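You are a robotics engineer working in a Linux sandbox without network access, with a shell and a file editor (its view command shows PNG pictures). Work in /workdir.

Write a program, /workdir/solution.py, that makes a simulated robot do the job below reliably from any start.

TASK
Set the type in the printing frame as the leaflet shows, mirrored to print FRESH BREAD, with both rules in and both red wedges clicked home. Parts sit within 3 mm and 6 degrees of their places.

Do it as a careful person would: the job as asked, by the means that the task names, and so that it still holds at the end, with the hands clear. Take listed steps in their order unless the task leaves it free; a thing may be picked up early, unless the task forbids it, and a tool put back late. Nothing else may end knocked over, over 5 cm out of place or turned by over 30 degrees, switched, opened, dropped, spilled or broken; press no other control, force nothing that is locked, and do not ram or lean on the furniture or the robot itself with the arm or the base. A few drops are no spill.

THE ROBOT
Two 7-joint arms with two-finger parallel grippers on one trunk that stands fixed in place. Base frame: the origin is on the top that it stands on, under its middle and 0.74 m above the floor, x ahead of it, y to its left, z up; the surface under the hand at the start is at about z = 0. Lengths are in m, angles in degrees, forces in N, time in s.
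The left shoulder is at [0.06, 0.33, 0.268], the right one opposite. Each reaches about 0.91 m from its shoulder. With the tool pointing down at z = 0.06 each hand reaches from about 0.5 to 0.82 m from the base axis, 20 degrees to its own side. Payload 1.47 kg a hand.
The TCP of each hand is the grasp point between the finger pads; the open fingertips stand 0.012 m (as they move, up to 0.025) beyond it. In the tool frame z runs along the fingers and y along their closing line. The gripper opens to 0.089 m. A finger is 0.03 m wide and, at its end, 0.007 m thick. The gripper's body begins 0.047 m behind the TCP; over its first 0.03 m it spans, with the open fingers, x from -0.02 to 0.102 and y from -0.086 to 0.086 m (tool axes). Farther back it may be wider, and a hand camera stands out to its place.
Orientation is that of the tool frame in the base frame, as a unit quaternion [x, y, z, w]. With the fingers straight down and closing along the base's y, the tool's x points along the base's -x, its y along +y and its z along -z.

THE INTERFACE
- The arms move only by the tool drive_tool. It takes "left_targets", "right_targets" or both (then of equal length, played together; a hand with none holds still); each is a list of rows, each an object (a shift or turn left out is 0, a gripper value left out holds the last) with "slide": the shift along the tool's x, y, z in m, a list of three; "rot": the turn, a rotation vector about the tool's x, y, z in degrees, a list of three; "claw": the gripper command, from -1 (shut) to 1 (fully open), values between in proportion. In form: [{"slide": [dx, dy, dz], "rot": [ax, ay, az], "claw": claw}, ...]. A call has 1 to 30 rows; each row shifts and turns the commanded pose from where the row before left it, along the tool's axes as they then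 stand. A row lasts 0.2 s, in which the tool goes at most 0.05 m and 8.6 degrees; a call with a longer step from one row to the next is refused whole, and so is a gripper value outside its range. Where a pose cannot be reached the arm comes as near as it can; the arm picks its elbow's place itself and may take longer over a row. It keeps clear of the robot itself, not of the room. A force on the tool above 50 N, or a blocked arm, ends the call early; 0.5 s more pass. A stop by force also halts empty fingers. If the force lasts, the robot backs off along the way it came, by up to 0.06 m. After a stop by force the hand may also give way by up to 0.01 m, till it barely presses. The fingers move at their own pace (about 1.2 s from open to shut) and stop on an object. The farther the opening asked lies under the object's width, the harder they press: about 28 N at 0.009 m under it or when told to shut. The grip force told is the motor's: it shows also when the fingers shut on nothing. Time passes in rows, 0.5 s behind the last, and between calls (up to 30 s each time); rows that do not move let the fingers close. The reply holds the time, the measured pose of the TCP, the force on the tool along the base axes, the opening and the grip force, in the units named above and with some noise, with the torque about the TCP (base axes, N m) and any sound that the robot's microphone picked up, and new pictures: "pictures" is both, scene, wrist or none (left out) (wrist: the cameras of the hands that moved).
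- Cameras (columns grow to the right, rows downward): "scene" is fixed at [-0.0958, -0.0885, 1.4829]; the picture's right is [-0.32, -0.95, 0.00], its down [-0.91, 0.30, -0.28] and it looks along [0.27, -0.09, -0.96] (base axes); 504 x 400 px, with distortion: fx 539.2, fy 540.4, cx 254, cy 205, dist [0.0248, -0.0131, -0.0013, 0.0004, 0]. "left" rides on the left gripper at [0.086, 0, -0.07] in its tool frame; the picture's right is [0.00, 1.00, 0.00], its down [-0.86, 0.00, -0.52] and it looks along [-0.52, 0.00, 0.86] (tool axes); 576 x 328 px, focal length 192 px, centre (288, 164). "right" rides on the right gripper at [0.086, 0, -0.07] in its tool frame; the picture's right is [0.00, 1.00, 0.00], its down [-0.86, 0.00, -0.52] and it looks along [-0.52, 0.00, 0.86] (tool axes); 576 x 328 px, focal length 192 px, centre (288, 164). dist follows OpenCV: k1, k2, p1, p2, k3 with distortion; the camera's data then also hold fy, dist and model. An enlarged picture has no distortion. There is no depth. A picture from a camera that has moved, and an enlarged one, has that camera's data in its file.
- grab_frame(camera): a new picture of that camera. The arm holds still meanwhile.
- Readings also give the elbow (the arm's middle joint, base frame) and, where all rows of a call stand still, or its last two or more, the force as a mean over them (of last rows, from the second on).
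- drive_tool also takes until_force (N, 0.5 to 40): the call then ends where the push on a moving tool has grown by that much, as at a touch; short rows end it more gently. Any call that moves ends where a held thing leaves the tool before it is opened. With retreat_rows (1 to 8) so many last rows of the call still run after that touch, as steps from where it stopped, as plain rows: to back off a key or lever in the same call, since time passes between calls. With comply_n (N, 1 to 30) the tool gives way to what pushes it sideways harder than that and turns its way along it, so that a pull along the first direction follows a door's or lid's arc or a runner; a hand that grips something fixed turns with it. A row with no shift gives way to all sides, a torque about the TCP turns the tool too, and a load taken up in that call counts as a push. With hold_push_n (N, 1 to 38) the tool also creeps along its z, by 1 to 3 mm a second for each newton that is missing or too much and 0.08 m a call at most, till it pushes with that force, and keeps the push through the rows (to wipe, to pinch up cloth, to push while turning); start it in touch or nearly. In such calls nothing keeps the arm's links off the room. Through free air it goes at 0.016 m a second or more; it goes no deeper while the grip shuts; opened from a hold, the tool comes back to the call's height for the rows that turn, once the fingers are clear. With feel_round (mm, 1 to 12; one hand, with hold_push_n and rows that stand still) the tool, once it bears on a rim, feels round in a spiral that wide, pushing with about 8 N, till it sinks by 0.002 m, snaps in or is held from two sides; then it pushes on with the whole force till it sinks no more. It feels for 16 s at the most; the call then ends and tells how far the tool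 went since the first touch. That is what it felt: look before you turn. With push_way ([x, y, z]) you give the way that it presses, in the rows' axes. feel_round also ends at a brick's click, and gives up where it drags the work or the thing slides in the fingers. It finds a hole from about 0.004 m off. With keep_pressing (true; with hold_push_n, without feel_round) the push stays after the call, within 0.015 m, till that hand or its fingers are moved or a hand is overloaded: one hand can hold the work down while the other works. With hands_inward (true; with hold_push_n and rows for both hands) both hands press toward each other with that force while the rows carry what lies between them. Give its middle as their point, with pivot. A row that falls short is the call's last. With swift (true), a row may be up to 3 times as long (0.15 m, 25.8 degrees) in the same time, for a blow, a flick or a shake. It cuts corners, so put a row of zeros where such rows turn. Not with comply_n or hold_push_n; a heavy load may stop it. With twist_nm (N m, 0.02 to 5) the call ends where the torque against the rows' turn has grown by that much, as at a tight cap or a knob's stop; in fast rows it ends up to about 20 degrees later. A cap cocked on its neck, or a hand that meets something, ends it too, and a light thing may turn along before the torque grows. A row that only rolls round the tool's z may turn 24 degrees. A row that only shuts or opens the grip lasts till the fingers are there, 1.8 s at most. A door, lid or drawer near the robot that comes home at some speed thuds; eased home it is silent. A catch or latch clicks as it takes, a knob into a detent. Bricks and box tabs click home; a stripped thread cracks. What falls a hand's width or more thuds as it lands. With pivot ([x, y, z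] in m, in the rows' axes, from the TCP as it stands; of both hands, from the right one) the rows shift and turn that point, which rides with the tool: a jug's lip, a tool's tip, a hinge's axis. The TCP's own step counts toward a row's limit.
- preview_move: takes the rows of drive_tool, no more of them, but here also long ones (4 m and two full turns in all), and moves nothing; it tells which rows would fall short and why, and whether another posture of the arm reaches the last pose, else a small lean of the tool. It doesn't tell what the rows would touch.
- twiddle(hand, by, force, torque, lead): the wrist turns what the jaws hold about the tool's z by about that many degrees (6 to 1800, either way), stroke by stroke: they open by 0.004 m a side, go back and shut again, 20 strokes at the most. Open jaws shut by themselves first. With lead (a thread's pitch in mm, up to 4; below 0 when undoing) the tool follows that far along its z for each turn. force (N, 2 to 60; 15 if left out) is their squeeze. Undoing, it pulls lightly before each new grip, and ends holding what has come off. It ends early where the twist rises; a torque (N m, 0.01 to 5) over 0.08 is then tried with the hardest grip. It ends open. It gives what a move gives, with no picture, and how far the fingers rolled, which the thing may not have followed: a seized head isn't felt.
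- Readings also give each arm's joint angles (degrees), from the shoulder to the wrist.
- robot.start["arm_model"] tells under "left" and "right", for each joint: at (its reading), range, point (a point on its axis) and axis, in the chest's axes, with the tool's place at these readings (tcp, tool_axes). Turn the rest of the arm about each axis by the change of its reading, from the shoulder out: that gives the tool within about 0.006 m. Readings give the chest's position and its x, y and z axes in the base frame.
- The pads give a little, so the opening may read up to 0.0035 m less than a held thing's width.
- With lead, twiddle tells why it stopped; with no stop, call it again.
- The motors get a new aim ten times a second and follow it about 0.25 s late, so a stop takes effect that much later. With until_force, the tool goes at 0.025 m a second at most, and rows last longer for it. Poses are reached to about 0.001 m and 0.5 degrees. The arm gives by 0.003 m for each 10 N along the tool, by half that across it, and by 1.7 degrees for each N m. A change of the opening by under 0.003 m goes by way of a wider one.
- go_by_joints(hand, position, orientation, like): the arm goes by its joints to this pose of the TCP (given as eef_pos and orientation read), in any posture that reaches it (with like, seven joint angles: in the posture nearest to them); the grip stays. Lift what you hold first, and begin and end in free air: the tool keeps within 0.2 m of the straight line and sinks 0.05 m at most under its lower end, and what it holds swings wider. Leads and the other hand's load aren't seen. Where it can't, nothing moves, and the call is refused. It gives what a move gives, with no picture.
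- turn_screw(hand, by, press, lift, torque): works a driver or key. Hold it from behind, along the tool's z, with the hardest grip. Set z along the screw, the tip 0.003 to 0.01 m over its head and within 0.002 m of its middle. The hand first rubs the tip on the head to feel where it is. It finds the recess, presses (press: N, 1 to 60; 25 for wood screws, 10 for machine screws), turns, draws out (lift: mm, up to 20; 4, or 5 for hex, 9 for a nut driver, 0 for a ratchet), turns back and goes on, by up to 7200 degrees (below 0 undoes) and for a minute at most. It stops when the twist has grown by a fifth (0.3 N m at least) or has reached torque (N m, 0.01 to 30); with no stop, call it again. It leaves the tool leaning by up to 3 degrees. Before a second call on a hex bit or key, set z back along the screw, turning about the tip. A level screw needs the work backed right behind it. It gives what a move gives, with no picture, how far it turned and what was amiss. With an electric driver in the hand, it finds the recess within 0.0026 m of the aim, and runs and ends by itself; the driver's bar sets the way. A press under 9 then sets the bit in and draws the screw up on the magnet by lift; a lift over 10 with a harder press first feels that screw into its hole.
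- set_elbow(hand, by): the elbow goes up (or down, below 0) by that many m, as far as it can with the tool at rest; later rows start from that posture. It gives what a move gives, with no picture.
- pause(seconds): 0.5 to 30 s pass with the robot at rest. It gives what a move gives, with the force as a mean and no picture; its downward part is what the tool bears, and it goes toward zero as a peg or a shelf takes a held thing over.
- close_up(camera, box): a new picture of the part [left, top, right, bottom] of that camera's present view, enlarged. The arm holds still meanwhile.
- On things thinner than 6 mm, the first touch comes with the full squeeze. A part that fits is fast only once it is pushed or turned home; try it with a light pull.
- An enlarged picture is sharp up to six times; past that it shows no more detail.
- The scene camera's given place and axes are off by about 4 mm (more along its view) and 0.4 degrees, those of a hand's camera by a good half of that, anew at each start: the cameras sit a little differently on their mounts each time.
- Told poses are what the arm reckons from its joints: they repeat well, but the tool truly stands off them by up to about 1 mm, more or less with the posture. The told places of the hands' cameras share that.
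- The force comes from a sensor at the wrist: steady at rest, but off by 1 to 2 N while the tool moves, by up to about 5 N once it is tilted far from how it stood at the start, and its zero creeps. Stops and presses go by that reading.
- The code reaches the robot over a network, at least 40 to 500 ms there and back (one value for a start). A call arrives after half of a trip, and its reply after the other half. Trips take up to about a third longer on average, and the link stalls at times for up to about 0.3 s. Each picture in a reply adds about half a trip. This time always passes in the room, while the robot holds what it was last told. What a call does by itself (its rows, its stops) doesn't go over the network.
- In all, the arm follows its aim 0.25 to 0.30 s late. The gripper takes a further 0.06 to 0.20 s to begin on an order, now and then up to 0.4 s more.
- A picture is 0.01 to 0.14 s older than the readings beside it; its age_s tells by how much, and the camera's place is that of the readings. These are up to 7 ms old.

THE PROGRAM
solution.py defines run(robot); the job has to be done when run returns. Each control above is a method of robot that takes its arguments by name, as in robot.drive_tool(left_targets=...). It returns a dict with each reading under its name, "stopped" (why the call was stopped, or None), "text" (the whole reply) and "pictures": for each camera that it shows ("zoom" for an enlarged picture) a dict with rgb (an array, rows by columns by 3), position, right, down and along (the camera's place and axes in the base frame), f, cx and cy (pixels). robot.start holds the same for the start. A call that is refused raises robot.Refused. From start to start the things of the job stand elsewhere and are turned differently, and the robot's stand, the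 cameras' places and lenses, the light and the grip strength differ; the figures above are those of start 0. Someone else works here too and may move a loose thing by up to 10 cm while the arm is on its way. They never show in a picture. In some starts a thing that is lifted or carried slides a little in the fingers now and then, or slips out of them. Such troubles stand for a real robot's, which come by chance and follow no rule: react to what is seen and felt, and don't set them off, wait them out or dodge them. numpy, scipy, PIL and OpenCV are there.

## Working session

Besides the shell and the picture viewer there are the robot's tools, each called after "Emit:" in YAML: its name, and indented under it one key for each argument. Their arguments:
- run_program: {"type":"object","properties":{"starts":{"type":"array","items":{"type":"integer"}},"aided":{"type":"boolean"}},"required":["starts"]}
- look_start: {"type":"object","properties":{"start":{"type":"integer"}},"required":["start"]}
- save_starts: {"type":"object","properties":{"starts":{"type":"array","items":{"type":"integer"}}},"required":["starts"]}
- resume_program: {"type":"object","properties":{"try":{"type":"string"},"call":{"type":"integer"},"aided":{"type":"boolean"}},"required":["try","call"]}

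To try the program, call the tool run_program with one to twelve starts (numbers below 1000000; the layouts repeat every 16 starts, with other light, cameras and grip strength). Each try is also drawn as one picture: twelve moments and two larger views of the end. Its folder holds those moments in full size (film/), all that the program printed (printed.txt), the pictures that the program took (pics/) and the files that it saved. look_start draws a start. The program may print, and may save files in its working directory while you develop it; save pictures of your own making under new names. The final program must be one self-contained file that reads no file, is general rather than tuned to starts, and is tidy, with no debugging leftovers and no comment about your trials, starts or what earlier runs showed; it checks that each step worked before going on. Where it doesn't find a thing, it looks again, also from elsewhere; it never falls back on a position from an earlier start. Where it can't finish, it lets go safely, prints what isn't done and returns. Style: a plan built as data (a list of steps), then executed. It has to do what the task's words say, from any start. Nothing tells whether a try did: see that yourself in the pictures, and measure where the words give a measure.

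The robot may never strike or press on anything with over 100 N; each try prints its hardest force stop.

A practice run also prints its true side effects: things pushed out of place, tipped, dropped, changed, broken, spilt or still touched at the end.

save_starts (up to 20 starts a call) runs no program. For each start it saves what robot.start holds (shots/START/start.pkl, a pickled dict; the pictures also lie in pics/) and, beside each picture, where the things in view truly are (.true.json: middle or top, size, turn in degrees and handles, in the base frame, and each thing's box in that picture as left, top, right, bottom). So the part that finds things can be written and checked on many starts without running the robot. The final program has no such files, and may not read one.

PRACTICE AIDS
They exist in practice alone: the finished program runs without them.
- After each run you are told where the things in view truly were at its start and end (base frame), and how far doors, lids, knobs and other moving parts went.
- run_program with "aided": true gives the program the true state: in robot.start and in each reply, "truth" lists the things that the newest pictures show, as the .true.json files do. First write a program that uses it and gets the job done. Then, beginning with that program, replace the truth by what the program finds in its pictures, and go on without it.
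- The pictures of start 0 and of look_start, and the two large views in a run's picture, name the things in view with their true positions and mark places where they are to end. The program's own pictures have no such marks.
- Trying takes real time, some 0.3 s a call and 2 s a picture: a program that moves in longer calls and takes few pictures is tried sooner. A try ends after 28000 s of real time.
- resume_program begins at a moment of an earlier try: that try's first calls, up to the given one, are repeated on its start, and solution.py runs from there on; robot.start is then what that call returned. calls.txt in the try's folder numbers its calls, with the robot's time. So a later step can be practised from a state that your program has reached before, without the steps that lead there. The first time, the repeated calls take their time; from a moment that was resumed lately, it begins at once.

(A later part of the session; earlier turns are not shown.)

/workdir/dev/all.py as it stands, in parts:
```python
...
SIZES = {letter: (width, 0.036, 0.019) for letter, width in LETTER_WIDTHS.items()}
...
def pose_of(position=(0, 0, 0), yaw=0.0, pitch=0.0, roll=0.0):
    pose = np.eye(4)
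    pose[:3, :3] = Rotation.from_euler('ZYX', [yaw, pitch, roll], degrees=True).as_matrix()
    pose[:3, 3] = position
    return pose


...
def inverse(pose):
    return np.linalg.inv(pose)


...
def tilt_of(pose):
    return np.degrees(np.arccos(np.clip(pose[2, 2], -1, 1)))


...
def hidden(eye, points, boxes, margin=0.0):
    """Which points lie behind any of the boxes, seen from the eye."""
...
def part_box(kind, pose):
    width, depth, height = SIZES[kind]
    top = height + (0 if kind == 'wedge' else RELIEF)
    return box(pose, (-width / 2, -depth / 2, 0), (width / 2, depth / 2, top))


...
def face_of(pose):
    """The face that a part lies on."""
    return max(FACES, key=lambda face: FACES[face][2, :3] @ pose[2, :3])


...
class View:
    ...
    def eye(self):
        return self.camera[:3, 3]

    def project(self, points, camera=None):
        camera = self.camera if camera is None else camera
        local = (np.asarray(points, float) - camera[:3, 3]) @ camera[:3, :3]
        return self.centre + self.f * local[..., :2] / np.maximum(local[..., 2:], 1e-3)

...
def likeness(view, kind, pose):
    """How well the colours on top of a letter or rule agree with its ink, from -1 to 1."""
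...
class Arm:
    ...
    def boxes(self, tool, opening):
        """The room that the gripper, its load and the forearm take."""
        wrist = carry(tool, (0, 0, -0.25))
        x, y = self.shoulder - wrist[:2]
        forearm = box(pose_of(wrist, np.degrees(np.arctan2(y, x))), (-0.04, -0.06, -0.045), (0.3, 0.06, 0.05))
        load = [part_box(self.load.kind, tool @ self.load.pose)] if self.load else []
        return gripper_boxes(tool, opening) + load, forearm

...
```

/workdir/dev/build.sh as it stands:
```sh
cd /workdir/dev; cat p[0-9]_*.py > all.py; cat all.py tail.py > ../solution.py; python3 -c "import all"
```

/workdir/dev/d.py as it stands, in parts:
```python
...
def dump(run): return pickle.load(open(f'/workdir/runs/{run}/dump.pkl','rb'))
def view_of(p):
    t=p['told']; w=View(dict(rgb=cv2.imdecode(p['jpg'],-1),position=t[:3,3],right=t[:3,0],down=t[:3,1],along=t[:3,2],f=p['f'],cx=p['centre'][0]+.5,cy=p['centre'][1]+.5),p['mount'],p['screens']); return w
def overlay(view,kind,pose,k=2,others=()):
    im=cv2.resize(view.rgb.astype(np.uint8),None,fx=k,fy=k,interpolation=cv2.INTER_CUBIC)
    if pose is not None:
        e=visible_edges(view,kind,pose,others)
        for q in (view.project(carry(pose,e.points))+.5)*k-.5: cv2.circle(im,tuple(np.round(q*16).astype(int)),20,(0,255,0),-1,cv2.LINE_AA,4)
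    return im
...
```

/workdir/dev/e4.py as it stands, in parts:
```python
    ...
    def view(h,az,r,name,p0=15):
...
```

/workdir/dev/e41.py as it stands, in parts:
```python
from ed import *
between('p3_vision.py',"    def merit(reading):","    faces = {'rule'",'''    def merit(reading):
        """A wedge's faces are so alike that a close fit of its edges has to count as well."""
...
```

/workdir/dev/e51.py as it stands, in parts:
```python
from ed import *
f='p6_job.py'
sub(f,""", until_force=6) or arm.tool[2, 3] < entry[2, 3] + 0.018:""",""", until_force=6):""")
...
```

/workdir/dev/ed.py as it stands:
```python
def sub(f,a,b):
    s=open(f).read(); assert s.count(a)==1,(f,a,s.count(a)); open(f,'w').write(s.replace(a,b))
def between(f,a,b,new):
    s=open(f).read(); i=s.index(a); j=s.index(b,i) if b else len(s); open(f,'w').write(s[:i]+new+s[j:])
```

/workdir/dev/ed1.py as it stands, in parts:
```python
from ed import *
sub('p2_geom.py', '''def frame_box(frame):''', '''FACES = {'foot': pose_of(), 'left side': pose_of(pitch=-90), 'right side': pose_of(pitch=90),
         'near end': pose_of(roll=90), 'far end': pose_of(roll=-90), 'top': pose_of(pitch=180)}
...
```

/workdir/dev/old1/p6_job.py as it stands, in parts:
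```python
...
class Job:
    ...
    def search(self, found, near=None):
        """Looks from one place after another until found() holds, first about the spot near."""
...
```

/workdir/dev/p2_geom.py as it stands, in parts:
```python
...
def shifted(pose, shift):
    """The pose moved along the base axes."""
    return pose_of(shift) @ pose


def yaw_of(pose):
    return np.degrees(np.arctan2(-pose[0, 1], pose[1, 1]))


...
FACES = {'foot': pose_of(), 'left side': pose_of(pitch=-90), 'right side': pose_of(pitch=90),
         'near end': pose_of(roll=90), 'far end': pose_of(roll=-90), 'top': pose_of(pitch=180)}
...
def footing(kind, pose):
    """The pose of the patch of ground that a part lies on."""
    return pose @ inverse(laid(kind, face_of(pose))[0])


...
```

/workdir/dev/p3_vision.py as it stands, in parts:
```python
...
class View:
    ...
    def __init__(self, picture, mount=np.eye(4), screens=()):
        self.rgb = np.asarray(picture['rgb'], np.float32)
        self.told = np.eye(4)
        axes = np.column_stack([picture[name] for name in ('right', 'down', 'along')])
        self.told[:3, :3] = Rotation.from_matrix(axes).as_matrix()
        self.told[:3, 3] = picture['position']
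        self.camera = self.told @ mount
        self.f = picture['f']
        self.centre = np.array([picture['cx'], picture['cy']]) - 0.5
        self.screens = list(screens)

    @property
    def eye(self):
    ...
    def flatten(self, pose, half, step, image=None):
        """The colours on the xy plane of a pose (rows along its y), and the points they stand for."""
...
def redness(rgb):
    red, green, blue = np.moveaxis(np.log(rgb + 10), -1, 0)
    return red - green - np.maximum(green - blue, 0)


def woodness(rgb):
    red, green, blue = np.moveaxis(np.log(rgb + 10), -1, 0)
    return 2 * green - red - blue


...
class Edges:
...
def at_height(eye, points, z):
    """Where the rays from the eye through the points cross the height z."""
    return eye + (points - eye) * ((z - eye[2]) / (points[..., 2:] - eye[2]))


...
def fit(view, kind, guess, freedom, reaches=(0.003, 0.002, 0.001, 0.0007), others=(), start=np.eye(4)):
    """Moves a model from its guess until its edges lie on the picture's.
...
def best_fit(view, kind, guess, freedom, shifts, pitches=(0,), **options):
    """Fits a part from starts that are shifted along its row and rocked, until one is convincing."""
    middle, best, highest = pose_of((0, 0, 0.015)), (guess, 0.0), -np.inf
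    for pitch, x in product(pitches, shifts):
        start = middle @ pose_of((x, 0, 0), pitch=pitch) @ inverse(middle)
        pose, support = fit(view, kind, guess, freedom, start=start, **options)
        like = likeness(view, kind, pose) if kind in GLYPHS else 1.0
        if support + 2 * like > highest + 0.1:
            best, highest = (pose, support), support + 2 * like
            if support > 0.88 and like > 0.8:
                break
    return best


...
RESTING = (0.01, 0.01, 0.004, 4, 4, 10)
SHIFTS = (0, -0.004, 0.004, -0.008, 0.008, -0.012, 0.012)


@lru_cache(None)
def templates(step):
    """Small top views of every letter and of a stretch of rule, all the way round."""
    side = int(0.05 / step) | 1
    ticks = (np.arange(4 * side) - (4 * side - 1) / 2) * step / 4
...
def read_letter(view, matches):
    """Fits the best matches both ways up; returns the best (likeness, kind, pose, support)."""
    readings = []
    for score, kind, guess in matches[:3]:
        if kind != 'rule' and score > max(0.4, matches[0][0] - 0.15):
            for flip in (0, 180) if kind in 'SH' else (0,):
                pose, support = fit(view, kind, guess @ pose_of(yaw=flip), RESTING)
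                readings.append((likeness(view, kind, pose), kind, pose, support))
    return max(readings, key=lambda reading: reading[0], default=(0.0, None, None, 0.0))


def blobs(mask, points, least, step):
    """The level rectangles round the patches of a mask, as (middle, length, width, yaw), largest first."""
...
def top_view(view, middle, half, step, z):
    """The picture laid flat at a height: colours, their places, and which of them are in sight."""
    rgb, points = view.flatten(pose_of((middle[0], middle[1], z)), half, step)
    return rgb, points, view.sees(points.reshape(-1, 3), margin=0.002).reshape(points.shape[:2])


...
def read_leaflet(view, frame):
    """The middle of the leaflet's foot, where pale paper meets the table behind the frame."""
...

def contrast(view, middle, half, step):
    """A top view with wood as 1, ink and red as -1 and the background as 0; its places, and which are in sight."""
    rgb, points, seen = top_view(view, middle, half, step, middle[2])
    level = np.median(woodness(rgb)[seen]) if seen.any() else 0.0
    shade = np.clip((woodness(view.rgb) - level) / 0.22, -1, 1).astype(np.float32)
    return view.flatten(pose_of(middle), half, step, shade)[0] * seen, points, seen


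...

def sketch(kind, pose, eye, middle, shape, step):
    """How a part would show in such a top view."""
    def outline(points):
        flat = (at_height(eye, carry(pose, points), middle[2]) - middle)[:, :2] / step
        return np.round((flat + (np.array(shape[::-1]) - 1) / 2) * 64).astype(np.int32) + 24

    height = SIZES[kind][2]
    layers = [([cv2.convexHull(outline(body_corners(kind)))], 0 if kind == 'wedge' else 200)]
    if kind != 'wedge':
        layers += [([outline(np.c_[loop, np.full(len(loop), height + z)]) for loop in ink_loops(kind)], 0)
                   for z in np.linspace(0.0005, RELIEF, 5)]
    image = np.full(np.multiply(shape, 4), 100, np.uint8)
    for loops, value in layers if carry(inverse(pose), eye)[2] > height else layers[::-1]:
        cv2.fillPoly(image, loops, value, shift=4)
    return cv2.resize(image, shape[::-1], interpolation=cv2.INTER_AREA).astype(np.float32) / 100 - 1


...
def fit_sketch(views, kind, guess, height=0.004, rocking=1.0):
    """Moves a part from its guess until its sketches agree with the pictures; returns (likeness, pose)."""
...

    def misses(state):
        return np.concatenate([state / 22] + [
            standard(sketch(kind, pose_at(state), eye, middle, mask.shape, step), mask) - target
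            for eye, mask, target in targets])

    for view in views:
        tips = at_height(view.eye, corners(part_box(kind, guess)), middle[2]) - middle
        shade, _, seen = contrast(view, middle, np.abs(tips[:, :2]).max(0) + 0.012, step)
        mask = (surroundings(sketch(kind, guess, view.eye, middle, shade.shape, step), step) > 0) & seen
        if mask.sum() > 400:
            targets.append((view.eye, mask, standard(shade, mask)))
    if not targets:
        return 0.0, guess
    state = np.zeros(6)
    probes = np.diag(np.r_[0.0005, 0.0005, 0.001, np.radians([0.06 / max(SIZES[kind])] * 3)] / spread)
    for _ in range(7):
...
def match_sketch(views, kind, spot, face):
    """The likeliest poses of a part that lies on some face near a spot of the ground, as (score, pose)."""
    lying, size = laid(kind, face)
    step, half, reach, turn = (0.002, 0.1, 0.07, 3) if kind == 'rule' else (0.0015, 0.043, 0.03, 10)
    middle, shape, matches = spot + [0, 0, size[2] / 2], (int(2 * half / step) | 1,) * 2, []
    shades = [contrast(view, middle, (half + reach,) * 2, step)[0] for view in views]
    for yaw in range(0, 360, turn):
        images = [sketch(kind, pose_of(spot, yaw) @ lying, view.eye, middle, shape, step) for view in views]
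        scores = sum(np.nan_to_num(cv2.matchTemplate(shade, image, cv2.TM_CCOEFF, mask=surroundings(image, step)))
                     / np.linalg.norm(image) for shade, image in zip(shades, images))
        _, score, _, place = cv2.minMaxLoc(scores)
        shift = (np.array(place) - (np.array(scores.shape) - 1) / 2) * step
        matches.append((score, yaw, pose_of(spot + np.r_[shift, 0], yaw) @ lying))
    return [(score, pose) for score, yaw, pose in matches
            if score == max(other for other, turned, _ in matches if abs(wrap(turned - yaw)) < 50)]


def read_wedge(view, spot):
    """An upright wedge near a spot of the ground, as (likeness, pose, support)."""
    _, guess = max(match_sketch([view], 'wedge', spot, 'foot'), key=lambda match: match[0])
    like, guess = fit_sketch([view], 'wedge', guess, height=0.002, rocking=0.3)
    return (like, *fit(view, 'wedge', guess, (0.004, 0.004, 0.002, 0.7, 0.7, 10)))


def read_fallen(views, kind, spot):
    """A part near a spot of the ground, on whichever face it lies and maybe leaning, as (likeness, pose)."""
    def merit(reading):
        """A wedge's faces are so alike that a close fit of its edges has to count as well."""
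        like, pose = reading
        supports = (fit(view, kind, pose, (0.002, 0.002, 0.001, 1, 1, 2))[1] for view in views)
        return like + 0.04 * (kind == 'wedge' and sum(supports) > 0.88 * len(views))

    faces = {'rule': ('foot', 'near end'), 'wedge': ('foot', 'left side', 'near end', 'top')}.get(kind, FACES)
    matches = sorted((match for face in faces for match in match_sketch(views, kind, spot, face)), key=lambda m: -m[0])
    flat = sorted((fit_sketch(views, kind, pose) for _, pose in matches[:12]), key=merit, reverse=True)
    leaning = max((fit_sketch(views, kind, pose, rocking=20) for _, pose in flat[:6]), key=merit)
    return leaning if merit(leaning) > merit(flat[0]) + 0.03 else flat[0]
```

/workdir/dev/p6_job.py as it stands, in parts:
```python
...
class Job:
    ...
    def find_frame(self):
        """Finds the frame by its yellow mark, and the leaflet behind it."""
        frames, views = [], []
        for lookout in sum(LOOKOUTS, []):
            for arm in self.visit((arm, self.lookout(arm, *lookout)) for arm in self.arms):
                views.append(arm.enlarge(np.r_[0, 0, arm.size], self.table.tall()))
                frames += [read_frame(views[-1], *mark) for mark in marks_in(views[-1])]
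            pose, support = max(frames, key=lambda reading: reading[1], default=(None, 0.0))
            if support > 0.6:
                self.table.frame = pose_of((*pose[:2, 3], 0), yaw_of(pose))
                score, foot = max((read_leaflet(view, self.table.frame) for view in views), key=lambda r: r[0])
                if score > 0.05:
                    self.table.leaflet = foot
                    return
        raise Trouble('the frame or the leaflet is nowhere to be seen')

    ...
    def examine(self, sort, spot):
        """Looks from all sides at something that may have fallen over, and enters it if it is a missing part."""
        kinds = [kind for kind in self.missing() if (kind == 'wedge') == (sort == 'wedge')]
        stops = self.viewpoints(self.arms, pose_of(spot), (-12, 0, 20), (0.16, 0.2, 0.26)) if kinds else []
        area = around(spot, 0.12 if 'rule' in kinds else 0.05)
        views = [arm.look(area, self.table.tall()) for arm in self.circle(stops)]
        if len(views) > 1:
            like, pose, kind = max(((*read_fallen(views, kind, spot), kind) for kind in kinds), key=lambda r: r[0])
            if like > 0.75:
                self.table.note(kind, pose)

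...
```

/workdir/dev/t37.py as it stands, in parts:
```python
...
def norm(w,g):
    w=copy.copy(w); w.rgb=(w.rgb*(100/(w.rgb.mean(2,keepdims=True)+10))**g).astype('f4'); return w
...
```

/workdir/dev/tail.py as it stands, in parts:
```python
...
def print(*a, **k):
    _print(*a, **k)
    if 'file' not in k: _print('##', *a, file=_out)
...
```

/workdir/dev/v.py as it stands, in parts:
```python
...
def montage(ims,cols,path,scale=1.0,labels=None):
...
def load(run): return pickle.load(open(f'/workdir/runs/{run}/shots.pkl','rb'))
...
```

View /tmp/a.png

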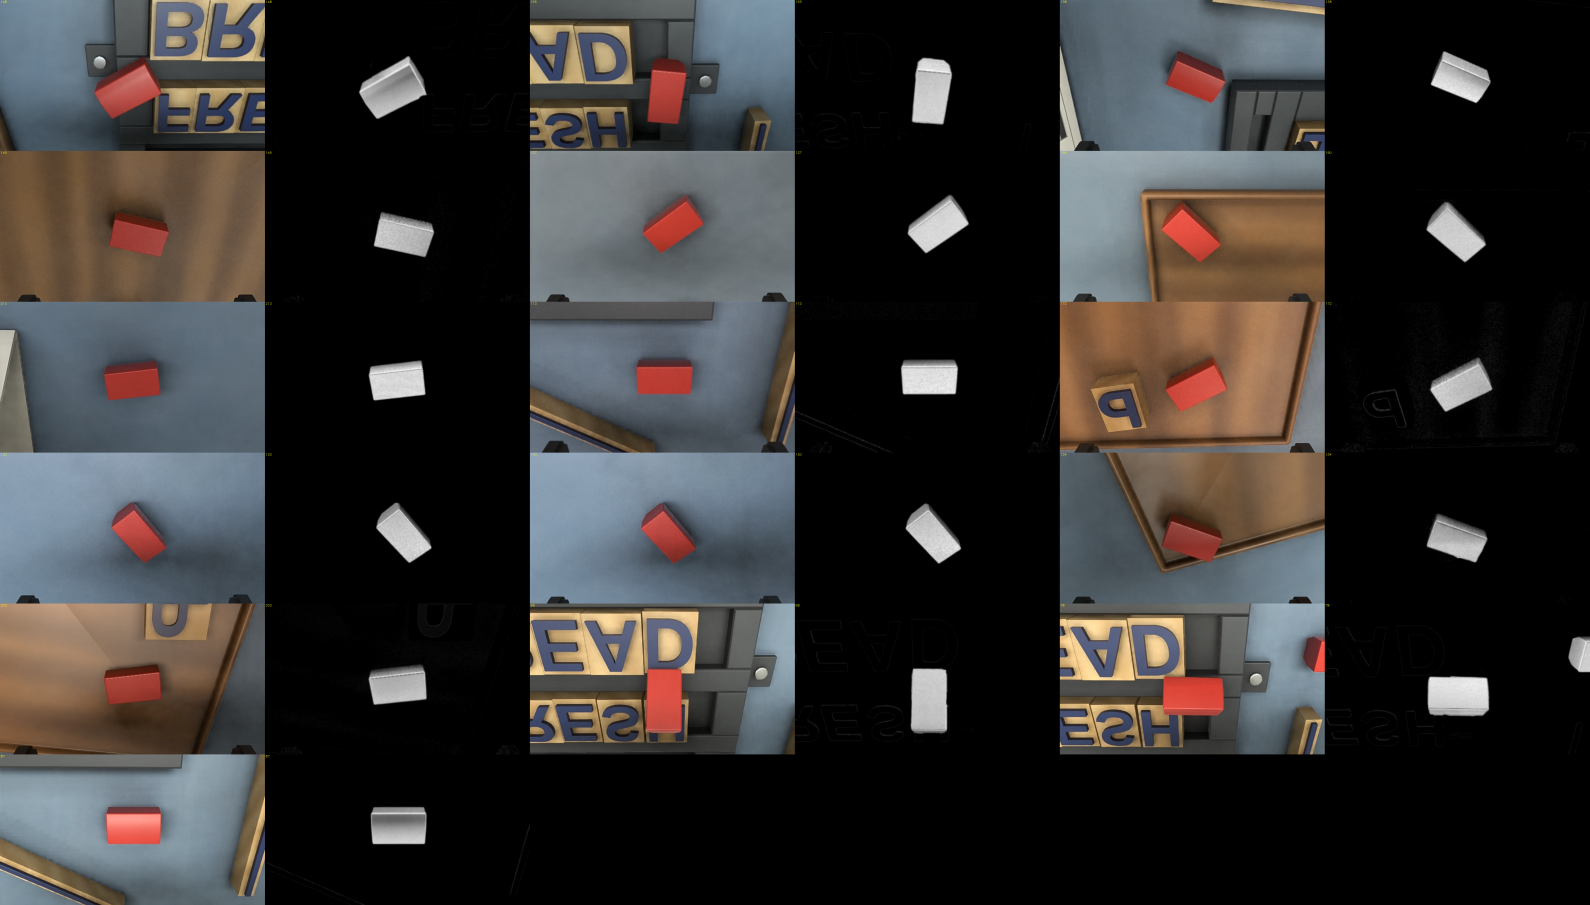

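```bash
cd /workdir/dev; cat > e52.py <<'E'
from ed import *
f='p3_vision.py'
between(f,"def contrast(view","def sketch(kind",'''def covered(view, points, boxes):
    """Where a top view shows one of the boxes."""
    return hidden(view.eye, at_height(view.eye, points.reshape(-1, 3), 0.0), boxes, 0.002).reshape(points.shape[:2])


def contrast(view, kind, middle, half, step):
    """A top view with wood as 1 and ink as -1, or else red as -1, on 0; its places, and which of them count."""
    rgb, points, seen = top_view(view, middle, half, step, middle[2])
    if kind == 'wedge':
        seen &= ~covered(view, points, view.wedges)
        shade = np.clip(-redness(view.rgb) / 0.55, -1, 0)
    else:
        shade = np.clip((woodness(view.rgb) - (np.median(woodness(rgb)[seen]) if seen.any() else 0)) / 0.22, -1, 1)
    return view.flatten(pose_of(middle), half, step, shade.astype(np.float32))[0] * seen, points, seen


def lumps_in(view, middle, half, known):
    """Patches of bare wood outside the known boxes, which may be letters or rules that have fallen over."""
    step = 0.002
    shade, points, _ = contrast(view, 'type', np.r_[middle, 0.015], np.add(half, 0.03), step)
    wood = ((cv2.blur(shade, (3, 3)) > 0.35) & ~covered(view, points, known)).astype(np.uint8)
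    solid = cv2.morphologyEx(wood, cv2.MORPH_OPEN, np.ones((7, 7), np.uint8))
    return [('type', np.r_[blob[0], 0.015]) for blob in blobs(solid, points, 3e-4, step)]


''')
sub(f,"contrast(view, middle, np.abs(tips","contrast(view, kind, middle, np.abs(tips")
sub(f,"contrast(view, middle, (half + reach,)","contrast(view, kind, middle, (half + reach,)")
sub(f,"        self.screens = list(screens)\n","        self.screens = list(screens)\n        self.wedges = []\n")
E
python3 e52.py; sh build.sh; cat > t53.py <<'E'
from d import *
import time,sys
from multiprocessing import Pool
cases=pickle.load(open('/tmp/wedges.pkl','rb'))
def one(c):
    run,ns,views,spot,old,s,sets=c
    for w in views: w.wedges=[part_box('wedge',p) for k,p in sets if k=='wedge'] if (run[:3]=='027' and ns[0]>100) else []
    t=time.time(); kind='wedge'
    matches=sorted((m for face in ('foot','left side','near end','top') for m in match_sketch(views,kind,spot,face)),key=lambda m:-m[0])
    flat=sorted((fit_sketch(views,kind,p) for _,p in matches[:12]),key=lambda r:-r[0])
    best={}
    for l,p in flat: best.setdefault(face_of(p),l)
    lean=max((fit_sketch(views,kind,p,rocking=20) for _,p in flat[:6]),key=lambda r:r[0])
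    mid=pose_of((0,0,SIZES[kind][2]/2))
    var=[fit_sketch(views,kind,lean[1]@mid@pose_of(pitch=a)@inverse(mid),rocking=20) for a in range(0,360,45)]
    b=max(var,key=lambda r:r[0])
    return '%s %s old %s | flat %s | lean %.3f t%.0f | %s | best c=%s t%.0f %.0fs'%(run,ns[0],face_of(old),' '.join('%s %.3f'%x for x in best.items()),lean[0],tilt_of(lean[1]),' '.join('%.3f/%.0f'%(l,tilt_of(p)) for l,p in var),part_box(kind,b[1])[0][:3,3]*1000,tilt_of(b[1]),time.time()-t)
with Pool(2) as P:
    for l in P.imap(one,cases[:19]): print(l)
E
OMP_NUM_THREADS=1 python3 t53.py
```

```text
018_start18 148 old left side | flat left side 0.986 foot 0.953 top 0.946 near end 0.713 | lean 0.988 t92 | 0.988/92 0.959/49 0.962/8 0.959/53 0.980/86 0.970/132 0.956/172 0.968/123 | best c=[ 318.79 -300.61   28.42] t92 4s
018_start18 155 old left side | flat foot 0.977 left side 0.972 top 0.966 near end 0.720 | lean 0.981 t4 | 0.981/4 0.954/23 0.977/95 0.931/134 0.971/178 0.934/129 0.976/86 0.939/29 | best c=[ 306.58 -110.64   28.39] t4 4s
021_start107 138 old left side | flat left side 0.997 top 0.977 foot 0.975 near end 0.747 | lean 0.997 t89 | 0.997/89 0.968/50 0.979/7 0.968/52 0.993/89 0.976/127 0.975/179 0.974/130 | best c=[ 430.07 -313.6     9.72] t89 3s
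021_start108 149 old foot | flat foot 0.997 left side 0.971 top 0.967 near end 0.717 | lean 0.997 t2 | 0.997/1 0.947/34 0.976/98 0.951/123 0.970/176 0.950/133 0.969/89 0.934/41 | best c=[ 369.71 -347.36   13.73] t1 3s
021_start110 127 old foot | flat foot 0.998 left side 0.977 top 0.960 near end 0.678 | lean 0.998 t1 | 0.998/1 0.934/49 0.976/91 0.958/140 0.960/175 0.962/119 0.978/95 0.954/26 | best c=[140.9  170.52  10.  ] t1 4s
021_start110 190 old foot | flat foot 0.994 left side 0.962 top 0.944 near end 0.674 | lean 0.994 t1 | 0.994/0 0.927/52 0.965/93 0.946/140 0.947/179 0.946/138 0.965/96 0.928/59 | best c=[ 250.42 -511.26   14.4 ] t0 4s
021_start111 213 old left side | flat foot 0.996 left side 0.988 top 0.976 near end 0.765 | lean 0.997 t2 | 0.997/2 0.994/3 0.988/89 0.912/135 0.975/177 0.977/165 0.984/91 0.994/3 | best c=[502.34 194.27   9.96] t2 3s
022_start114 113 old foot | flat foot 0.996 left side 0.976 top 0.961 near end 0.769 | lean 0.996 t2 | 0.996/3 0.965/14 0.975/91 0.932/136 0.958/177 0.933/122 0.976/94 0.994/6 | best c=[ 440.99 -119.39   10.62] t3 3s
023_start133 172 old foot | flat foot 0.993 left side 0.967 top 0.960 near end 0.699 | lean 0.993 t2 | 0.993/1 0.934/38 0.967/82 0.958/137 0.964/176 0.958/120 0.975/99 0.952/33 | best c=[ 257.65 -306.39   13.71] t1 3s
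024_start144 123 old foot | flat foot 0.992 left side 0.959 top 0.945 near end 0.690 | lean 0.992 t1 | 0.992/2 0.926/58 0.960/96 0.942/142 0.943/178 0.942/142 0.956/92 0.924/46 | best c=[ 117.16 -517.81   10.38] t2 4s
024_start144 130 old foot | flat foot 0.994 left side 0.961 top 0.950 near end 0.686 | lean 0.994 t1 | 0.994/0 0.926/51 0.962/95 0.943/139 0.949/179 0.945/142 0.958/93 0.925/51 | best c=[ 117.14 -517.97   10.63] t0 4s
025_start171 134 old foot | flat foot 0.990 left side 0.956 top 0.953 near end 0.709 | lean 0.991 t0 | 0.990/1 0.964/16 0.965/100 0.939/127 0.956/177 0.942/138 0.957/84 0.934/28 | best c=[391.42 293.09  14.49] t1 3s
025_start171 203 old foot | flat foot 0.992 left side 0.973 top 0.957 near end 0.728 | lean 0.994 t4 | 0.994/3 0.980/6 0.974/91 0.931/137 0.959/177 0.925/128 0.975/95 0.968/21 | best c=[ 279.63 -504.81   14.45] t3 4s
027_start162 68 old left side | flat foot 0.874 top 0.874 left side 0.873 near end 0.753 | lean 0.988 t40 | 0.989/41 0.968/42 0.968/93 0.893/122 0.944/138 0.965/97 0.967/95 0.987/41 | best c=[ 315.81 -149.08   38.48] t41 4s
027_start162 78 old left side | flat left side 0.906 top 0.897 foot 0.866 near end 0.709 | lean 0.983 t54 | 0.985/52 0.983/53 0.988/49 0.986/49 0.971/127 0.904/170 0.968/130 0.960/124 | best c=[ 311.26 -125.18   31.53] t49 4s
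027_start162 87 old left side | flat left side 0.989 foot 0.966 top 0.958 near end 0.791 | lean 0.990 t87 | 0.990/87 0.929/41 0.969/9 0.942/28 0.977/93 0.927/147 0.957/176 0.932/131 | best c=[ 440.59 -119.      9.5 ] t87 3s
027_start162 103 old top | flat left side 0.920 top 0.906 foot 0.896 near end 0.769 | lean 0.989 t66 | 0.989/66 0.975/57 0.983/42 0.936/76 0.978/113 0.927/160 0.968/140 0.933/101 | best c=[ 301.63 -134.65   38.14] t66 4s
027_start162 107 old top | flat left side 0.920 top 0.906 foot 0.898 near end 0.778 | lean 0.987 t66 | 0.988/66 0.921/32 0.980/42 0.936/75 0.978/113 0.938/161 0.969/139 0.935/96 | best c=[ 301.79 -134.62   38.38] t66 4s
027_start162 117 old top | flat left side 0.923 top 0.899 foot 0.897 near end 0.777 | lean 0.985 t65 | 0.985/65 0.922/23 0.978/44 0.947/84 0.979/113 0.922/157 0.973/136 0.941/95 | best c=[ 301.58 -134.6    38.25] t65 4s
```

```bash
cd /workdir/dev; grep -A22 "fallen wedge \[155" ../runs/018_start18/log.txt | grep -v "settle\|None$" | cut -c1-200; echo; grep -B3 -A25 "fallen wedge \[213" ../runs/021_start111/log.txt | grep -v "settle\|None$"| cut -c1-200; python3 - <<'E'
from d import *
cases=pickle.load(open('/tmp/wedges.pkl','rb'))
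ims=[]
for c in (cases[1],cases[6]):
    for w in c[2]:
        m=w.project(part_box('wedge',c[4])[0][:3,3]).astype(int)
        im=w.rgb[max(0,m[1]-90):m[1]+90,m[0]-110:m[0]+110].astype(np.uint8); ims.append(cv2.resize(im,(440,360),interpolation=cv2.INTER_CUBIC))
v.montage(ims,4,'/tmp/a.png',0.9,list(range(8)))
E
```

```text
    fallen wedge [155, 156, 157, 158] 0.967 left side <0.3066 -0.1112 0.0199 y-95.6 t1.9> | left side 0.967 t2, left side 0.965 t5, left side 0.965 t1, left side 0.964 t5, top 0.957 t1, top 0.957 t1, 
> examine (type, [0.24 0.02 0.  ]) t=811 cpu=61 sw [28, 26]
> pick (Move(0.1 left Hold(kind='wedge', face='left side', turn=180, pitch=0) <0.3056 -0.1215 0.0298 y-95.6 t90.0> <0.2900 -0.0403 0.0100 y-90.0 t90.0>)) t=846 cpu=92 sw [28, 4]
    sketch wedge [159] {'height': 0.0005} 0.988 left side <0.3068 -0.1114 0.0200 y-95.9 t2.0>
    drive 7 {'until_force': 6} <0.3065 -0.1117 0.0576 y84.0 t179.6> F [0.1, 1.4, 0.1] w 0.0463  
> put_down (left, <0.2900 -0.0403 0.0100 y-90.0 t90.0>) t=863 cpu=92 sw [5, 4]
    drive 14 {'until_force': 4} <0.2902 -0.0305 0.0385 y90.2 t179.7> F [0.0, 1.8, 0.4] w 0.036 row 12 (left hand): TOUCH 
> find_parts (None) t=871 cpu=92 sw [5, 4]
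> pick (Move(12.4 right Hold(kind='wedge', face='right side', turn=180, pitch=-30) <0.3200 -0.3496 0.0100 y-90.0 t90.0> <0.3800 -0.3600 0.0000 y135.0 t0.0>)) t=877 cpu=92 sw [27, 4]
    sketch wedge [160] {'height': 0.0005} 0.987 left side <0.3204 -0.3613 0.0002 y89.8 t1.2>
    drive 8 {'until_force': 6} <0.3207 -0.3752 0.0308 y89.5 t149.3> F [-0.5, 0.4, -0.9] w 0.0468  
> put_down (right, <0.3800 -0.3600 0.0000 y135.0 t0.0>) t=888 cpu=92 sw [27, 10]
    drive 14 {'until_force': 4} <0.3947 -0.3753 0.0257 y-45.3 t120.0> F [-0.8, 0.3, 0.2] w 0.036 row 13 (right hand): TOUCH 
> find_parts (None) t=905 cpu=92 sw [27, 16]
> pick (Move(0.2 right Hold(kind='wedge', face='foot', turn=0, pitch=0) <0.3800 -0.3600 0.0000 y135.0 t0.0> <0.3380 -0.1238 0.0080 y-89.7 t0.0>)) t=905 cpu=93 sw [27, 16]
  < identify (right, wedge, [ 0.38 -0.36  0.  ]) -> Part(wedge <0.3809 -0.3609 -0.0001 y135.2 t1.2>)
    drive 7 {'until_force': 6} <0.3850 -0.3658 0.0382 y135.5 t179.8> F [-0.2, 0.2, -0.3] w 0.0468  
> insert (right, the wedge in the far row) t=919 cpu=93 sw [27, 44]
    fit sight_load wedge pic 162 [ 1.4   0.41 -0.71] [0.38 0.5  0.02] sup 0.67
    fit sight_frame frame pic 163 [-0.3   0.07  0.22] [ 0.05 -0.05 -0.03] sup 0.89
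    drive 4 {'until_force': 6} <0.3375 -0.1157 0.0614 y-89.8 t179.4> F [-0.3, 0.3, -0.6] w 0.036  
    drive 10 {'until_force': 8} <0.3376 -0.1155 0.0510 y-89.8 t179.4> F [-0.1, 0.3, -0.5] w 0.036  

## Trouble with the wedge in the far row: the fingers missed the wedge.
> find_parts ([ 0.42  0.21 -0.  ]) t=897 cpu=51 sw [16, 9]
> examine (wedge, [0.5 0.2 0. ]) t=903 cpu=51 sw [64, 9]
    fallen wedge [213, 214, 215, 216] 0.990 left side <0.5022 0.1945 0.0015 y-172.4 t1.6> | left side 0.991 t4, left side 0.990 t4, left side 0.990 t2, foot 0.990 t1, foot 0.990 t1, foot 0.989 t2, foo
> pick (Move(0.2 right Hold(kind='wedge', face='foot', turn=0, pitch=0, slant=0, depth=0.007, slide=0.0) <0.3072 -0.5089 0.0017 y81.7 t0.0> <0.2367 -0.0233 0.0080 y-89.9 t0.0>)) t=931 cpu=56 sw [25, 9
  < identify (right, wedge, [ 0.31 -0.51  0.  ]) -> Part(wedge <0.3076 -0.5070 0.0040 y-98.4 t0.3>)
    drive 6 {'until_force': 6} <0.3070 -0.5132 0.0420 y81.3 t179.9> F [0.6, 0.1, -0.2] w 0.0474  
> insert (right, the wedge in the far row) t=943 cpu=56 sw [25, 8]
    fit sight_load wedge pic 218 [ 0.02 -0.15 -0.88] [-0.    0.49  0.02] sup 0.94
    fit sight_frame frame pic 219 [0.03 0.24 0.32] [ 0.06 -0.    0.07] sup 0.93
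    drive 4 {'until_force': 6} <0.2361 -0.0166 0.0623 y-89.7 t179.5> F [0.3, -0.4, -0.4] w 0.0359  
    drive 10 {'until_force': 8} <0.2368 -0.0169 0.0506 y-89.7 t179.5> F [-0.2, 0.6, -0.3] w 0.0359  
    drive 7 {'until_force': 4} <0.2364 -0.0180 0.0463 y-89.7 t179.8> F [-0.6, -1.6, -1.0] w 0.0359 row 6 (right hand): TOUCH ['heard: snap']
  < insert  -> Part(wedge <0.2363 -0.0247 0.0073 y-89.7 t0.3>)
    fit sight_frame frame pic 220 [0.15 0.16 0.12] [ 0.   -0.02  0.03] sup 0.91
    fit shows_seated wedge pic 221 [-1.36  0.26  0.91] [-0.06 -0.16  0.04] sup 1.00
  < sits_well (right, the wedge in the far row) -> True
> set_part (the wedge in the near row) t=966 cpu=56 sw [25, 36]
> find_parts (None) t=966 cpu=56 sw [25, 36]
> pick (Move(12.2 left Hold(kind='wedge', face='left side', turn=0, pitch=-30, slant=0, depth=0.007, slide=0.0) <0.4920 0.1931 0.0114 y-172.4 t90.0> <0.2900 0.0600 0.0000 y45.0 t0.0>)) t=973 cpu=57 sw
    drive 17 {} <0.5284 0.2251 0.0877 y-170.2 t151.5> F [-0.4, 0.3, -0.8] w 0.0462 row 17 (left hand): the arm was blocked (hand on something outside) ['the left wrist leant on something, up to 47 N',
## Trouble with the wedge in the near row: the left hand was stopped on its way.
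> find_parts (None) t=980 cpu=57 sw [4, 10]
> pick (Move(12.2 left Hold(kind='wedge', face='left side', turn=0, pitch=-30, slant=0, depth=0.007, slide=0.0) <0.4920 0.1931 0.0114 y-172.4 t90.0> <0.2900 0.0600 0.0000 y45.0 t0.0>)) t=980 cpu=57 sw
    drive 1 {} <0.5284 0.2251 0.0877 y-170.2 t151.5> F [-0.4, 0.2, -0.9] w 0.0462  ['hardest press of base, trunk or arm so far: 47 N', 'stops so far: 1']
    drive 1 {} <0.5357 0.2081 0.0819 y-171.8 t150.4> F [-0.5, -0.2, -0.6] w 0.0462 row 1 (left hand): the arm was blocked (hand on something outside) ['the left wrist leant on something, up to 51 N', 
## Trouble with the wedge in the near row: the left hand was stopped on its way.
> find_parts (None) t=984 cpu=57 sw [3, 10]
```

View /tmp/a.png

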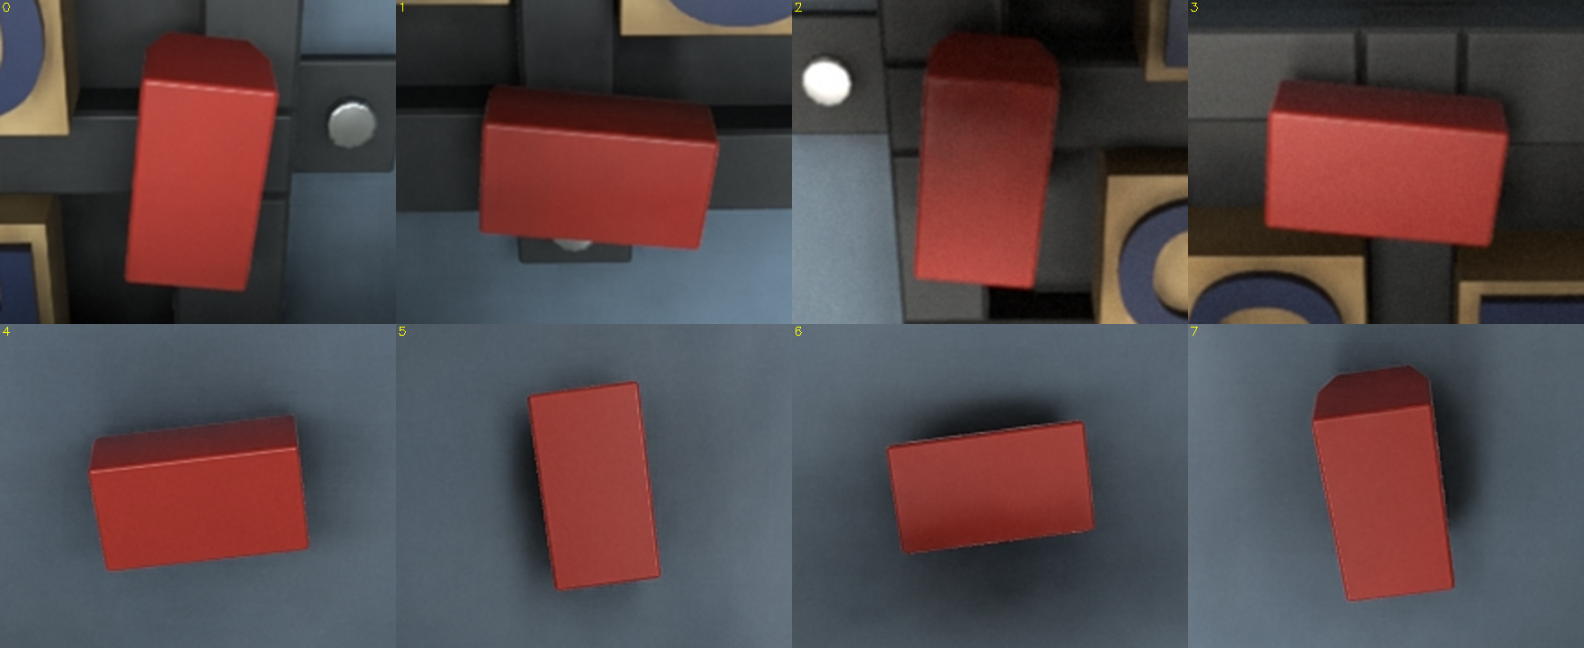

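```bash
cd /workdir/dev; cat > e53.py <<'E'
from ed import *
f='p3_vision.py'
sub(f,"        self.wedges = []\n","")
sub(f,"""    if kind == 'wedge':
        seen &= ~covered(view, points, view.wedges)
""","""    seen &= ~covered(view, points, view.screens)
    if kind == 'wedge':
""")
between(f,'''    def merit(reading):''',None,'''    faces = {'rule': ('foot', 'near end'), 'wedge': ('foot', 'left side', 'near end', 'top')}.get(kind, FACES)
    matches = sorted((match for face in faces for match in match_sketch(views, kind, spot, face)), key=lambda m: -m[0])
    flat = sorted((fit_sketch(views, kind, pose) for _, pose in matches[:12]), key=lambda reading: -reading[0])
    leaning = best_of(fit_sketch(views, kind, pose, rocking=20) for _, pose in flat[:6])
    if kind == 'wedge':     # it looks much the same all round its length
        leaning = best_of(fit_sketch(views, kind, leaning[1] @ rocked(pitch, 0.01), rocking=20)
                          for pitch in range(0, 360, 45))
    return leaning if leaning[0] > flat[0][0] + min(0.03, 0.3 * (1 - flat[0][0])) else flat[0]
''')
sub(f,"""    middle, best, highest = pose_of((0, 0, 0.015)), (guess, 0.0), -np.inf
    for pitch, x in product(pitches, shifts):
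        start = middle @ pose_of((x, 0, 0), pitch=pitch) @ inverse(middle)
        pose, support = fit(view, kind, guess, freedom, start=start, **options)
""","""    best, highest = (guess, 0.0), -np.inf
    for pitch, x in product(pitches, shifts):
        pose, support = fit(view, kind, guess, freedom, start=shifted(rocked(pitch, 0.015), (x, 0, 0)), **options)
""")
sub(f,"    return max(readings, key=lambda reading: reading[0], default=(0.0, None, None, 0.0))","    return best_of(readings, default=(0.0, None, None, 0.0))")
sub(f,"_, guess = max(match_sketch([view], 'wedge', spot, 'foot'), key=lambda match: match[0])","_, guess = best_of(match_sketch([view], 'wedge', spot, 'foot'))")
sub(f,"""SHIFTS = (0, -0.004, 0.004, -0.008, 0.008, -0.012, 0.012)
""","""SHIFTS = (0, -0.004, 0.004, -0.008, 0.008, -0.012, 0.012)


def best_of(readings, **options):
    \"\"\"The reading with the highest score, which comes first in each.\"\"\"
    return max(readings, key=lambda reading: reading[0], **options)
""")
sub('p2_geom.py',"def yaw_of(pose):",'''def rocked(pitch, height):
    """A turn about the y axis at some height."""
    return pose_of((0, 0, height), pitch=pitch) @ pose_of((0, 0, -height))


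def yaw_of(pose):''')
f='p6_job.py'
sub(f,"score, foot = max((read_leaflet(view, self.table.frame) for view in views), key=lambda r: r[0])","score, foot = best_of(read_leaflet(view, self.table.frame) for view in views)")
sub(f,"like, pose, kind = max(((*read_fallen(views, kind, spot), kind) for kind in kinds), key=lambda r: r[0])","like, pose, kind = best_of((*read_fallen(views, kind, spot), kind) for kind in kinds)")
E
python3 e53.py; sh build.sh; cat > t54.py <<'E'
from d import *
import glob,time,re
from multiprocessing import Pool
def nset(run,first):
    n=8 if run[:3]>='027' else 0
    for l in open(f'/workdir/runs/{run}/log.txt'):
        if 'sits_well' in l and 'True' in l: n+=1
        if re.search(r'fallen \w+ \[%d\b'%first,l): return n
jobs=[]
for f in sorted(glob.glob('/workdir/runs/0[12][0-9]_*/dump.pkl')):
    run=f.split('/')[3]
    if run<'017': continue
    D=dump(run)
    for x in D['fits']:
        if x[0]=='fallen' and x[1]!='wedge' and x[5]>0.6 and len(x[2])>1:
            n=nset(run,x[2][0]); 
            jobs.append((run,x,[D['pics'][i] for i in x[2]],[part_box(k,p) for k,_,_,p in D['set'][:n] if k!='wedge']))
def one(j):
    run,x,pics,boxes=j; out='%s %s %s n=%d old %s %.3f'%(run,x[1],x[2][0],len(boxes),face_of(x[4]),x[5])
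    for b in ([],boxes):
        views=[view_of(p) for p in pics]
        for w in views: w.screens+=b
        s,p=read_fallen(views,x[1],x[3]); out+=' | %s %.3f t%.0f d%.1f'%(face_of(p),s,tilt_of(footing(x[1],p)),1000*np.linalg.norm(part_box(x[1],p)[0][:3,3]-part_box(x[1],x[4])[0][:3,3]))
    return out
with Pool(2) as P:
    for l in P.imap(one,jobs): print(l,flush=True)
E
OMP_NUM_THREADS=1 python3 t54.py
```

```text
018_start18 rule 175 n=10 old near end 0.959 | near end 0.959 t1 d0.0 | near end 0.959 t1 d0.0
018_start18 rule 186 n=10 old near end 0.968 | near end 0.968 t0 d0.0 | near end 0.968 t0 d0.0
022_start113 rule 170 n=10 old near end 0.977 | near end 0.977 t1 d0.0 | near end 0.977 t1 d0.0
022_start115 B 132 n=5 old left side 0.914 | left side 0.914 t0 d0.0 | left side 0.961 t1 d0.1
022_start127 H 152 n=4 old near end 0.600 | near end 0.600 t27 d0.0 | near end 0.600 t27 d0.0
023_start137 rule 175 n=11 old near end 0.960 | near end 0.960 t1 d0.0 | near end 0.960 t1 d0.0
025_start163 E 219 n=0 old top 0.613 | top 0.613 t1 d0.0 | top 0.613 t1 d0.0
025_start163 rule 519 n=10 old foot 0.850 | foot 0.850 t12 d0.0 | foot 0.909 t13 d15.0
025_start163 rule 841 n=10 old foot 0.849 | foot 0.846 t12 d0.3 | foot 0.902 t13 d14.8
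025_start163 rule 1048 n=10 old foot 0.827 | foot 0.827 t12 d0.0 | foot 0.869 t12 d13.7
025_start163 rule 1312 n=10 old foot 0.840 | foot 0.840 t13 d0.0 | foot 0.906 t13 d14.7
```

```bash
cd /workdir/dev; cat > t55.py <<'E'
from d import *
for run,n,lo,hi in (('027_start162',8,18,62),('027_start162',10,63,102),('025_start163',10,308,345),('023_start137',10,168,180),('022_start113',10,165,175)):
    D=dump(run)
    for i in range(lo,hi):
        p=D['pics'][i]
        if p['who'][0]=='scan':
            w=view_of(p); L=[likeness(w,k,q) for k,_,_,q in D['set'][:n]]
            if any(L): print(run,i,'z%.2f'%w.eye[2],' '.join('%s%5.2f'%(s[0],l) if l else '  -   ' for s,l in zip(D['set'],L)))
E
python3 t55.py
```

```text
025_start163 308 z0.22 F 0.87 R 0.85 E 0.40 S 0.91 H 0.89 B 0.85 R 0.86 E 0.91 A 0.92 D 0.94
025_start163 316 z0.22 F 0.86 R 0.85 E 0.37 S 0.92 H 0.89   -      -      -      -      -   
025_start163 323 z0.22 F 0.96 R 0.81 E 0.22 S 0.96 H 0.96 B 0.93 R 0.96 E 0.95 A 0.97 D 0.97
025_start163 331 z0.21 F 0.80 R 0.79 E 0.48 S 0.59 H 0.71 B 0.76 R 0.83 E 0.85 A 0.83 D 0.82
025_start163 334 z0.21 F 0.77 R 0.77 E 0.45 S 0.61 H 0.69 B 0.73 R 0.81 E 0.83 A 0.81 D 0.76
025_start163 341 z0.22 F 0.94 R 0.92 E 0.52 S 0.96 H 0.95 B 0.93 R 0.92 E 0.95 A 0.95 D 0.96
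023_start137 168 z0.22   -      -      -    S 0.69 H 0.84   -      -      -    A 0.59 D 0.83
023_start137 172 z0.22   -      -      -    S 0.79 H 0.86   -      -      -    A 0.65 D 0.83
022_start113 169 z0.22 F 0.85 R 0.86 E 0.82 S 0.90 H 0.91   -      -      -      -      -   
```

```bash
cd /workdir/dev; sed -n '/slipped out of the fingers/,$p' ../runs/025_start163/log.txt | sed -n '/rule slipped/,$p' | head -40 | cut -c1-120; cat > t56.py <<'E'
from d import *
D=dump('025_start163')
for i in range(308,346): print(i,D['pics'][i]['who'],end='; ')
print()
ns=[308,309,310,311,312,313,314,315,323,324,325,326]
v.montage([overlay(view_of(D['pics'][n]),None,None) for n in ns],4,'/tmp/a.png',0.34,ns)
E
python3 t56.py
```

```text
## Trouble with the rule in the far slot: the rule slipped out of the fingers.
> find_parts ([0.38 0.2  0.06]) t=1061 cpu=96 sw [1, 22]
  < identify (left, type, [0.46 0.2  0.  ]) -> None
  < identify (left, type, [0.32 0.23 0.01]) -> None
  < identify (left, type, [0.32 0.26 0.01]) -> None
  < identify (left, type, [0.32 0.15 0.01]) -> None
  < identify (left, type, [0.46 0.2  0.  ]) -> None
> examine (type, [0.24 0.2  0.01]) t=1067 cpu=98 sw [9, 22]
    fallen rule [319, 320, 321, 322] 0.422 foot <0.2706 0.1879 0.0101 y89.8 t4.2> | foot 0.442 t7, foot 0.442 t7, foot 0
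  < identify (right, type, [0.35 0.18 0.01]) -> None
  < identify (right, type, [0.37 0.21 0.01]) -> None
> examine (type, [0.23 0.2  0.01]) t=1117 cpu=108 sw [10, 16]
    fallen rule [327, 328, 329, 330] 0.432 foot <0.2708 0.1884 0.0103 y89.9 t3.6> | foot 0.454 t6, foot 0.454 t6, near e
  < identify (left, type, [0.36 0.2  0.01]) -> None
  < identify (left, type, [0.36 0.2  0.01]) -> None
> examine (type, [0.23 0.2  0.01]) t=1164 cpu=117 sw [15, 22]
    fallen rule [337, 338, 339, 340] 0.426 foot <0.2705 0.1886 0.0104 y89.8 t4.1> | foot 0.447 t6, foot 0.447 t6, near e
  < identify (right, type, [0.36 0.19 0.01]) -> None
  < identify (right, type, [0.31 0.28 0.01]) -> None
  < identify (right, type, [ 0.35 -0.05  0.  ]) -> Part(P <0.3548 -0.0561 0.0032 y-173.4 t7.2>)
  < identify (right, type, [0.35 0.2  0.01]) -> None
  < identify (right, type, [ 0.59 -0.25  0.  ]) -> None
  < identify (right, type, [ 0.6  -0.22  0.  ]) -> None
  < identify (right, type, [ 0.66 -0.28  0.  ]) -> None
  < identify (right, type, [ 0.59 -0.25  0.  ]) -> None
  < identify (right, type, [ 0.6  -0.22  0.  ]) -> None
  < identify (right, type, [ 0.6  -0.19  0.  ]) -> None
  < identify (right, type, [ 0.6  -0.17  0.  ]) -> None
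  < identify (right, type, [ 0.67 -0.25  0.  ]) -> None
  < identify (right, type, [ 0.67 -0.19  0.  ]) -> None
  < identify (right, type, [ 0.67 -0.22  0.  ]) -> None
  < identify (right, type, [ 0.67 -0.17  0.  ]) -> None
  < identify (right, type, [ 0.6  -0.17  0.  ]) -> None
> examine (type, [ 0.61 -0.56  0.  ]) t=1241 cpu=134 sw [7, 10]
    fallen rule [390, 391, 392, 393] 0.303 near end <0.6541 -0.5636 0.0020 y-89.2 t1.4> | near end 0.303 t1, near end 0.
> examine (type, [ 0.6  -0.71  0.  ]) t=1264 cpu=142 sw [7, 32]
    fallen rule [394, 395, 396, 397] 0.269 near end <0.6639 -0.6953 0.0001 y89.1 t2.8> | near end 0.294 t5, near end 0.2
> examine (type, [ 0.63 -0.56  0.  ]) t=1295 cpu=150 sw [7, 28]
    fallen rule [398, 399, 400, 401] 0.279 near end <0.6775 -0.5799 0.0007 y90.0 t1.9> | near end 0.279 t2, near end 0.2
  < identify (left, type, [0.36 0.2  0.01]) -> None
308 ['scan', 'find_parts']; 309 ['look', 'identify']; 310 ['look', 'identify']; 311 ['look', 'identify']; 312 ['look', 'identify']; 313 ['look', 'identify']; 314 ['look', 'identify']; 315 ['look', 'identify']; 316 ['scan', 'find_parts']; 317 ['look', 'identify']; 318 ['look', 'identify']; 319 ['look', 'examine']; 320 ['look', 'examine']; 321 ['look', 'examine']; 322 ['look', 'examine']; 323 ['scan', 'find_parts']; 324 ['look', 'identify']; 325 ['look', 'identify']; 326 ['look', 'identify']; 327 ['look', 'examine']; 328 ['look', 'examine']; 329 ['look', 'examine']; 330 ['look', 'examine']; 331 ['scan', 'find_parts']; 332 ['look', 'identify']; 333 ['look', 'identify']; 334 ['scan', 'find_parts']; 335 ['look', 'identify']; 336 ['look', 'identify']; 337 ['look', 'examine']; 338 ['look', 'examine']; 339 ['look', 'examine']; 340 ['look', 'examine']; 341 ['scan', 'find_parts']; 342 ['look', 'identify']; 343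 ['look', 'identify']; 344 ['look', 'identify']; 345 ['scan', 'find_parts']; 
```

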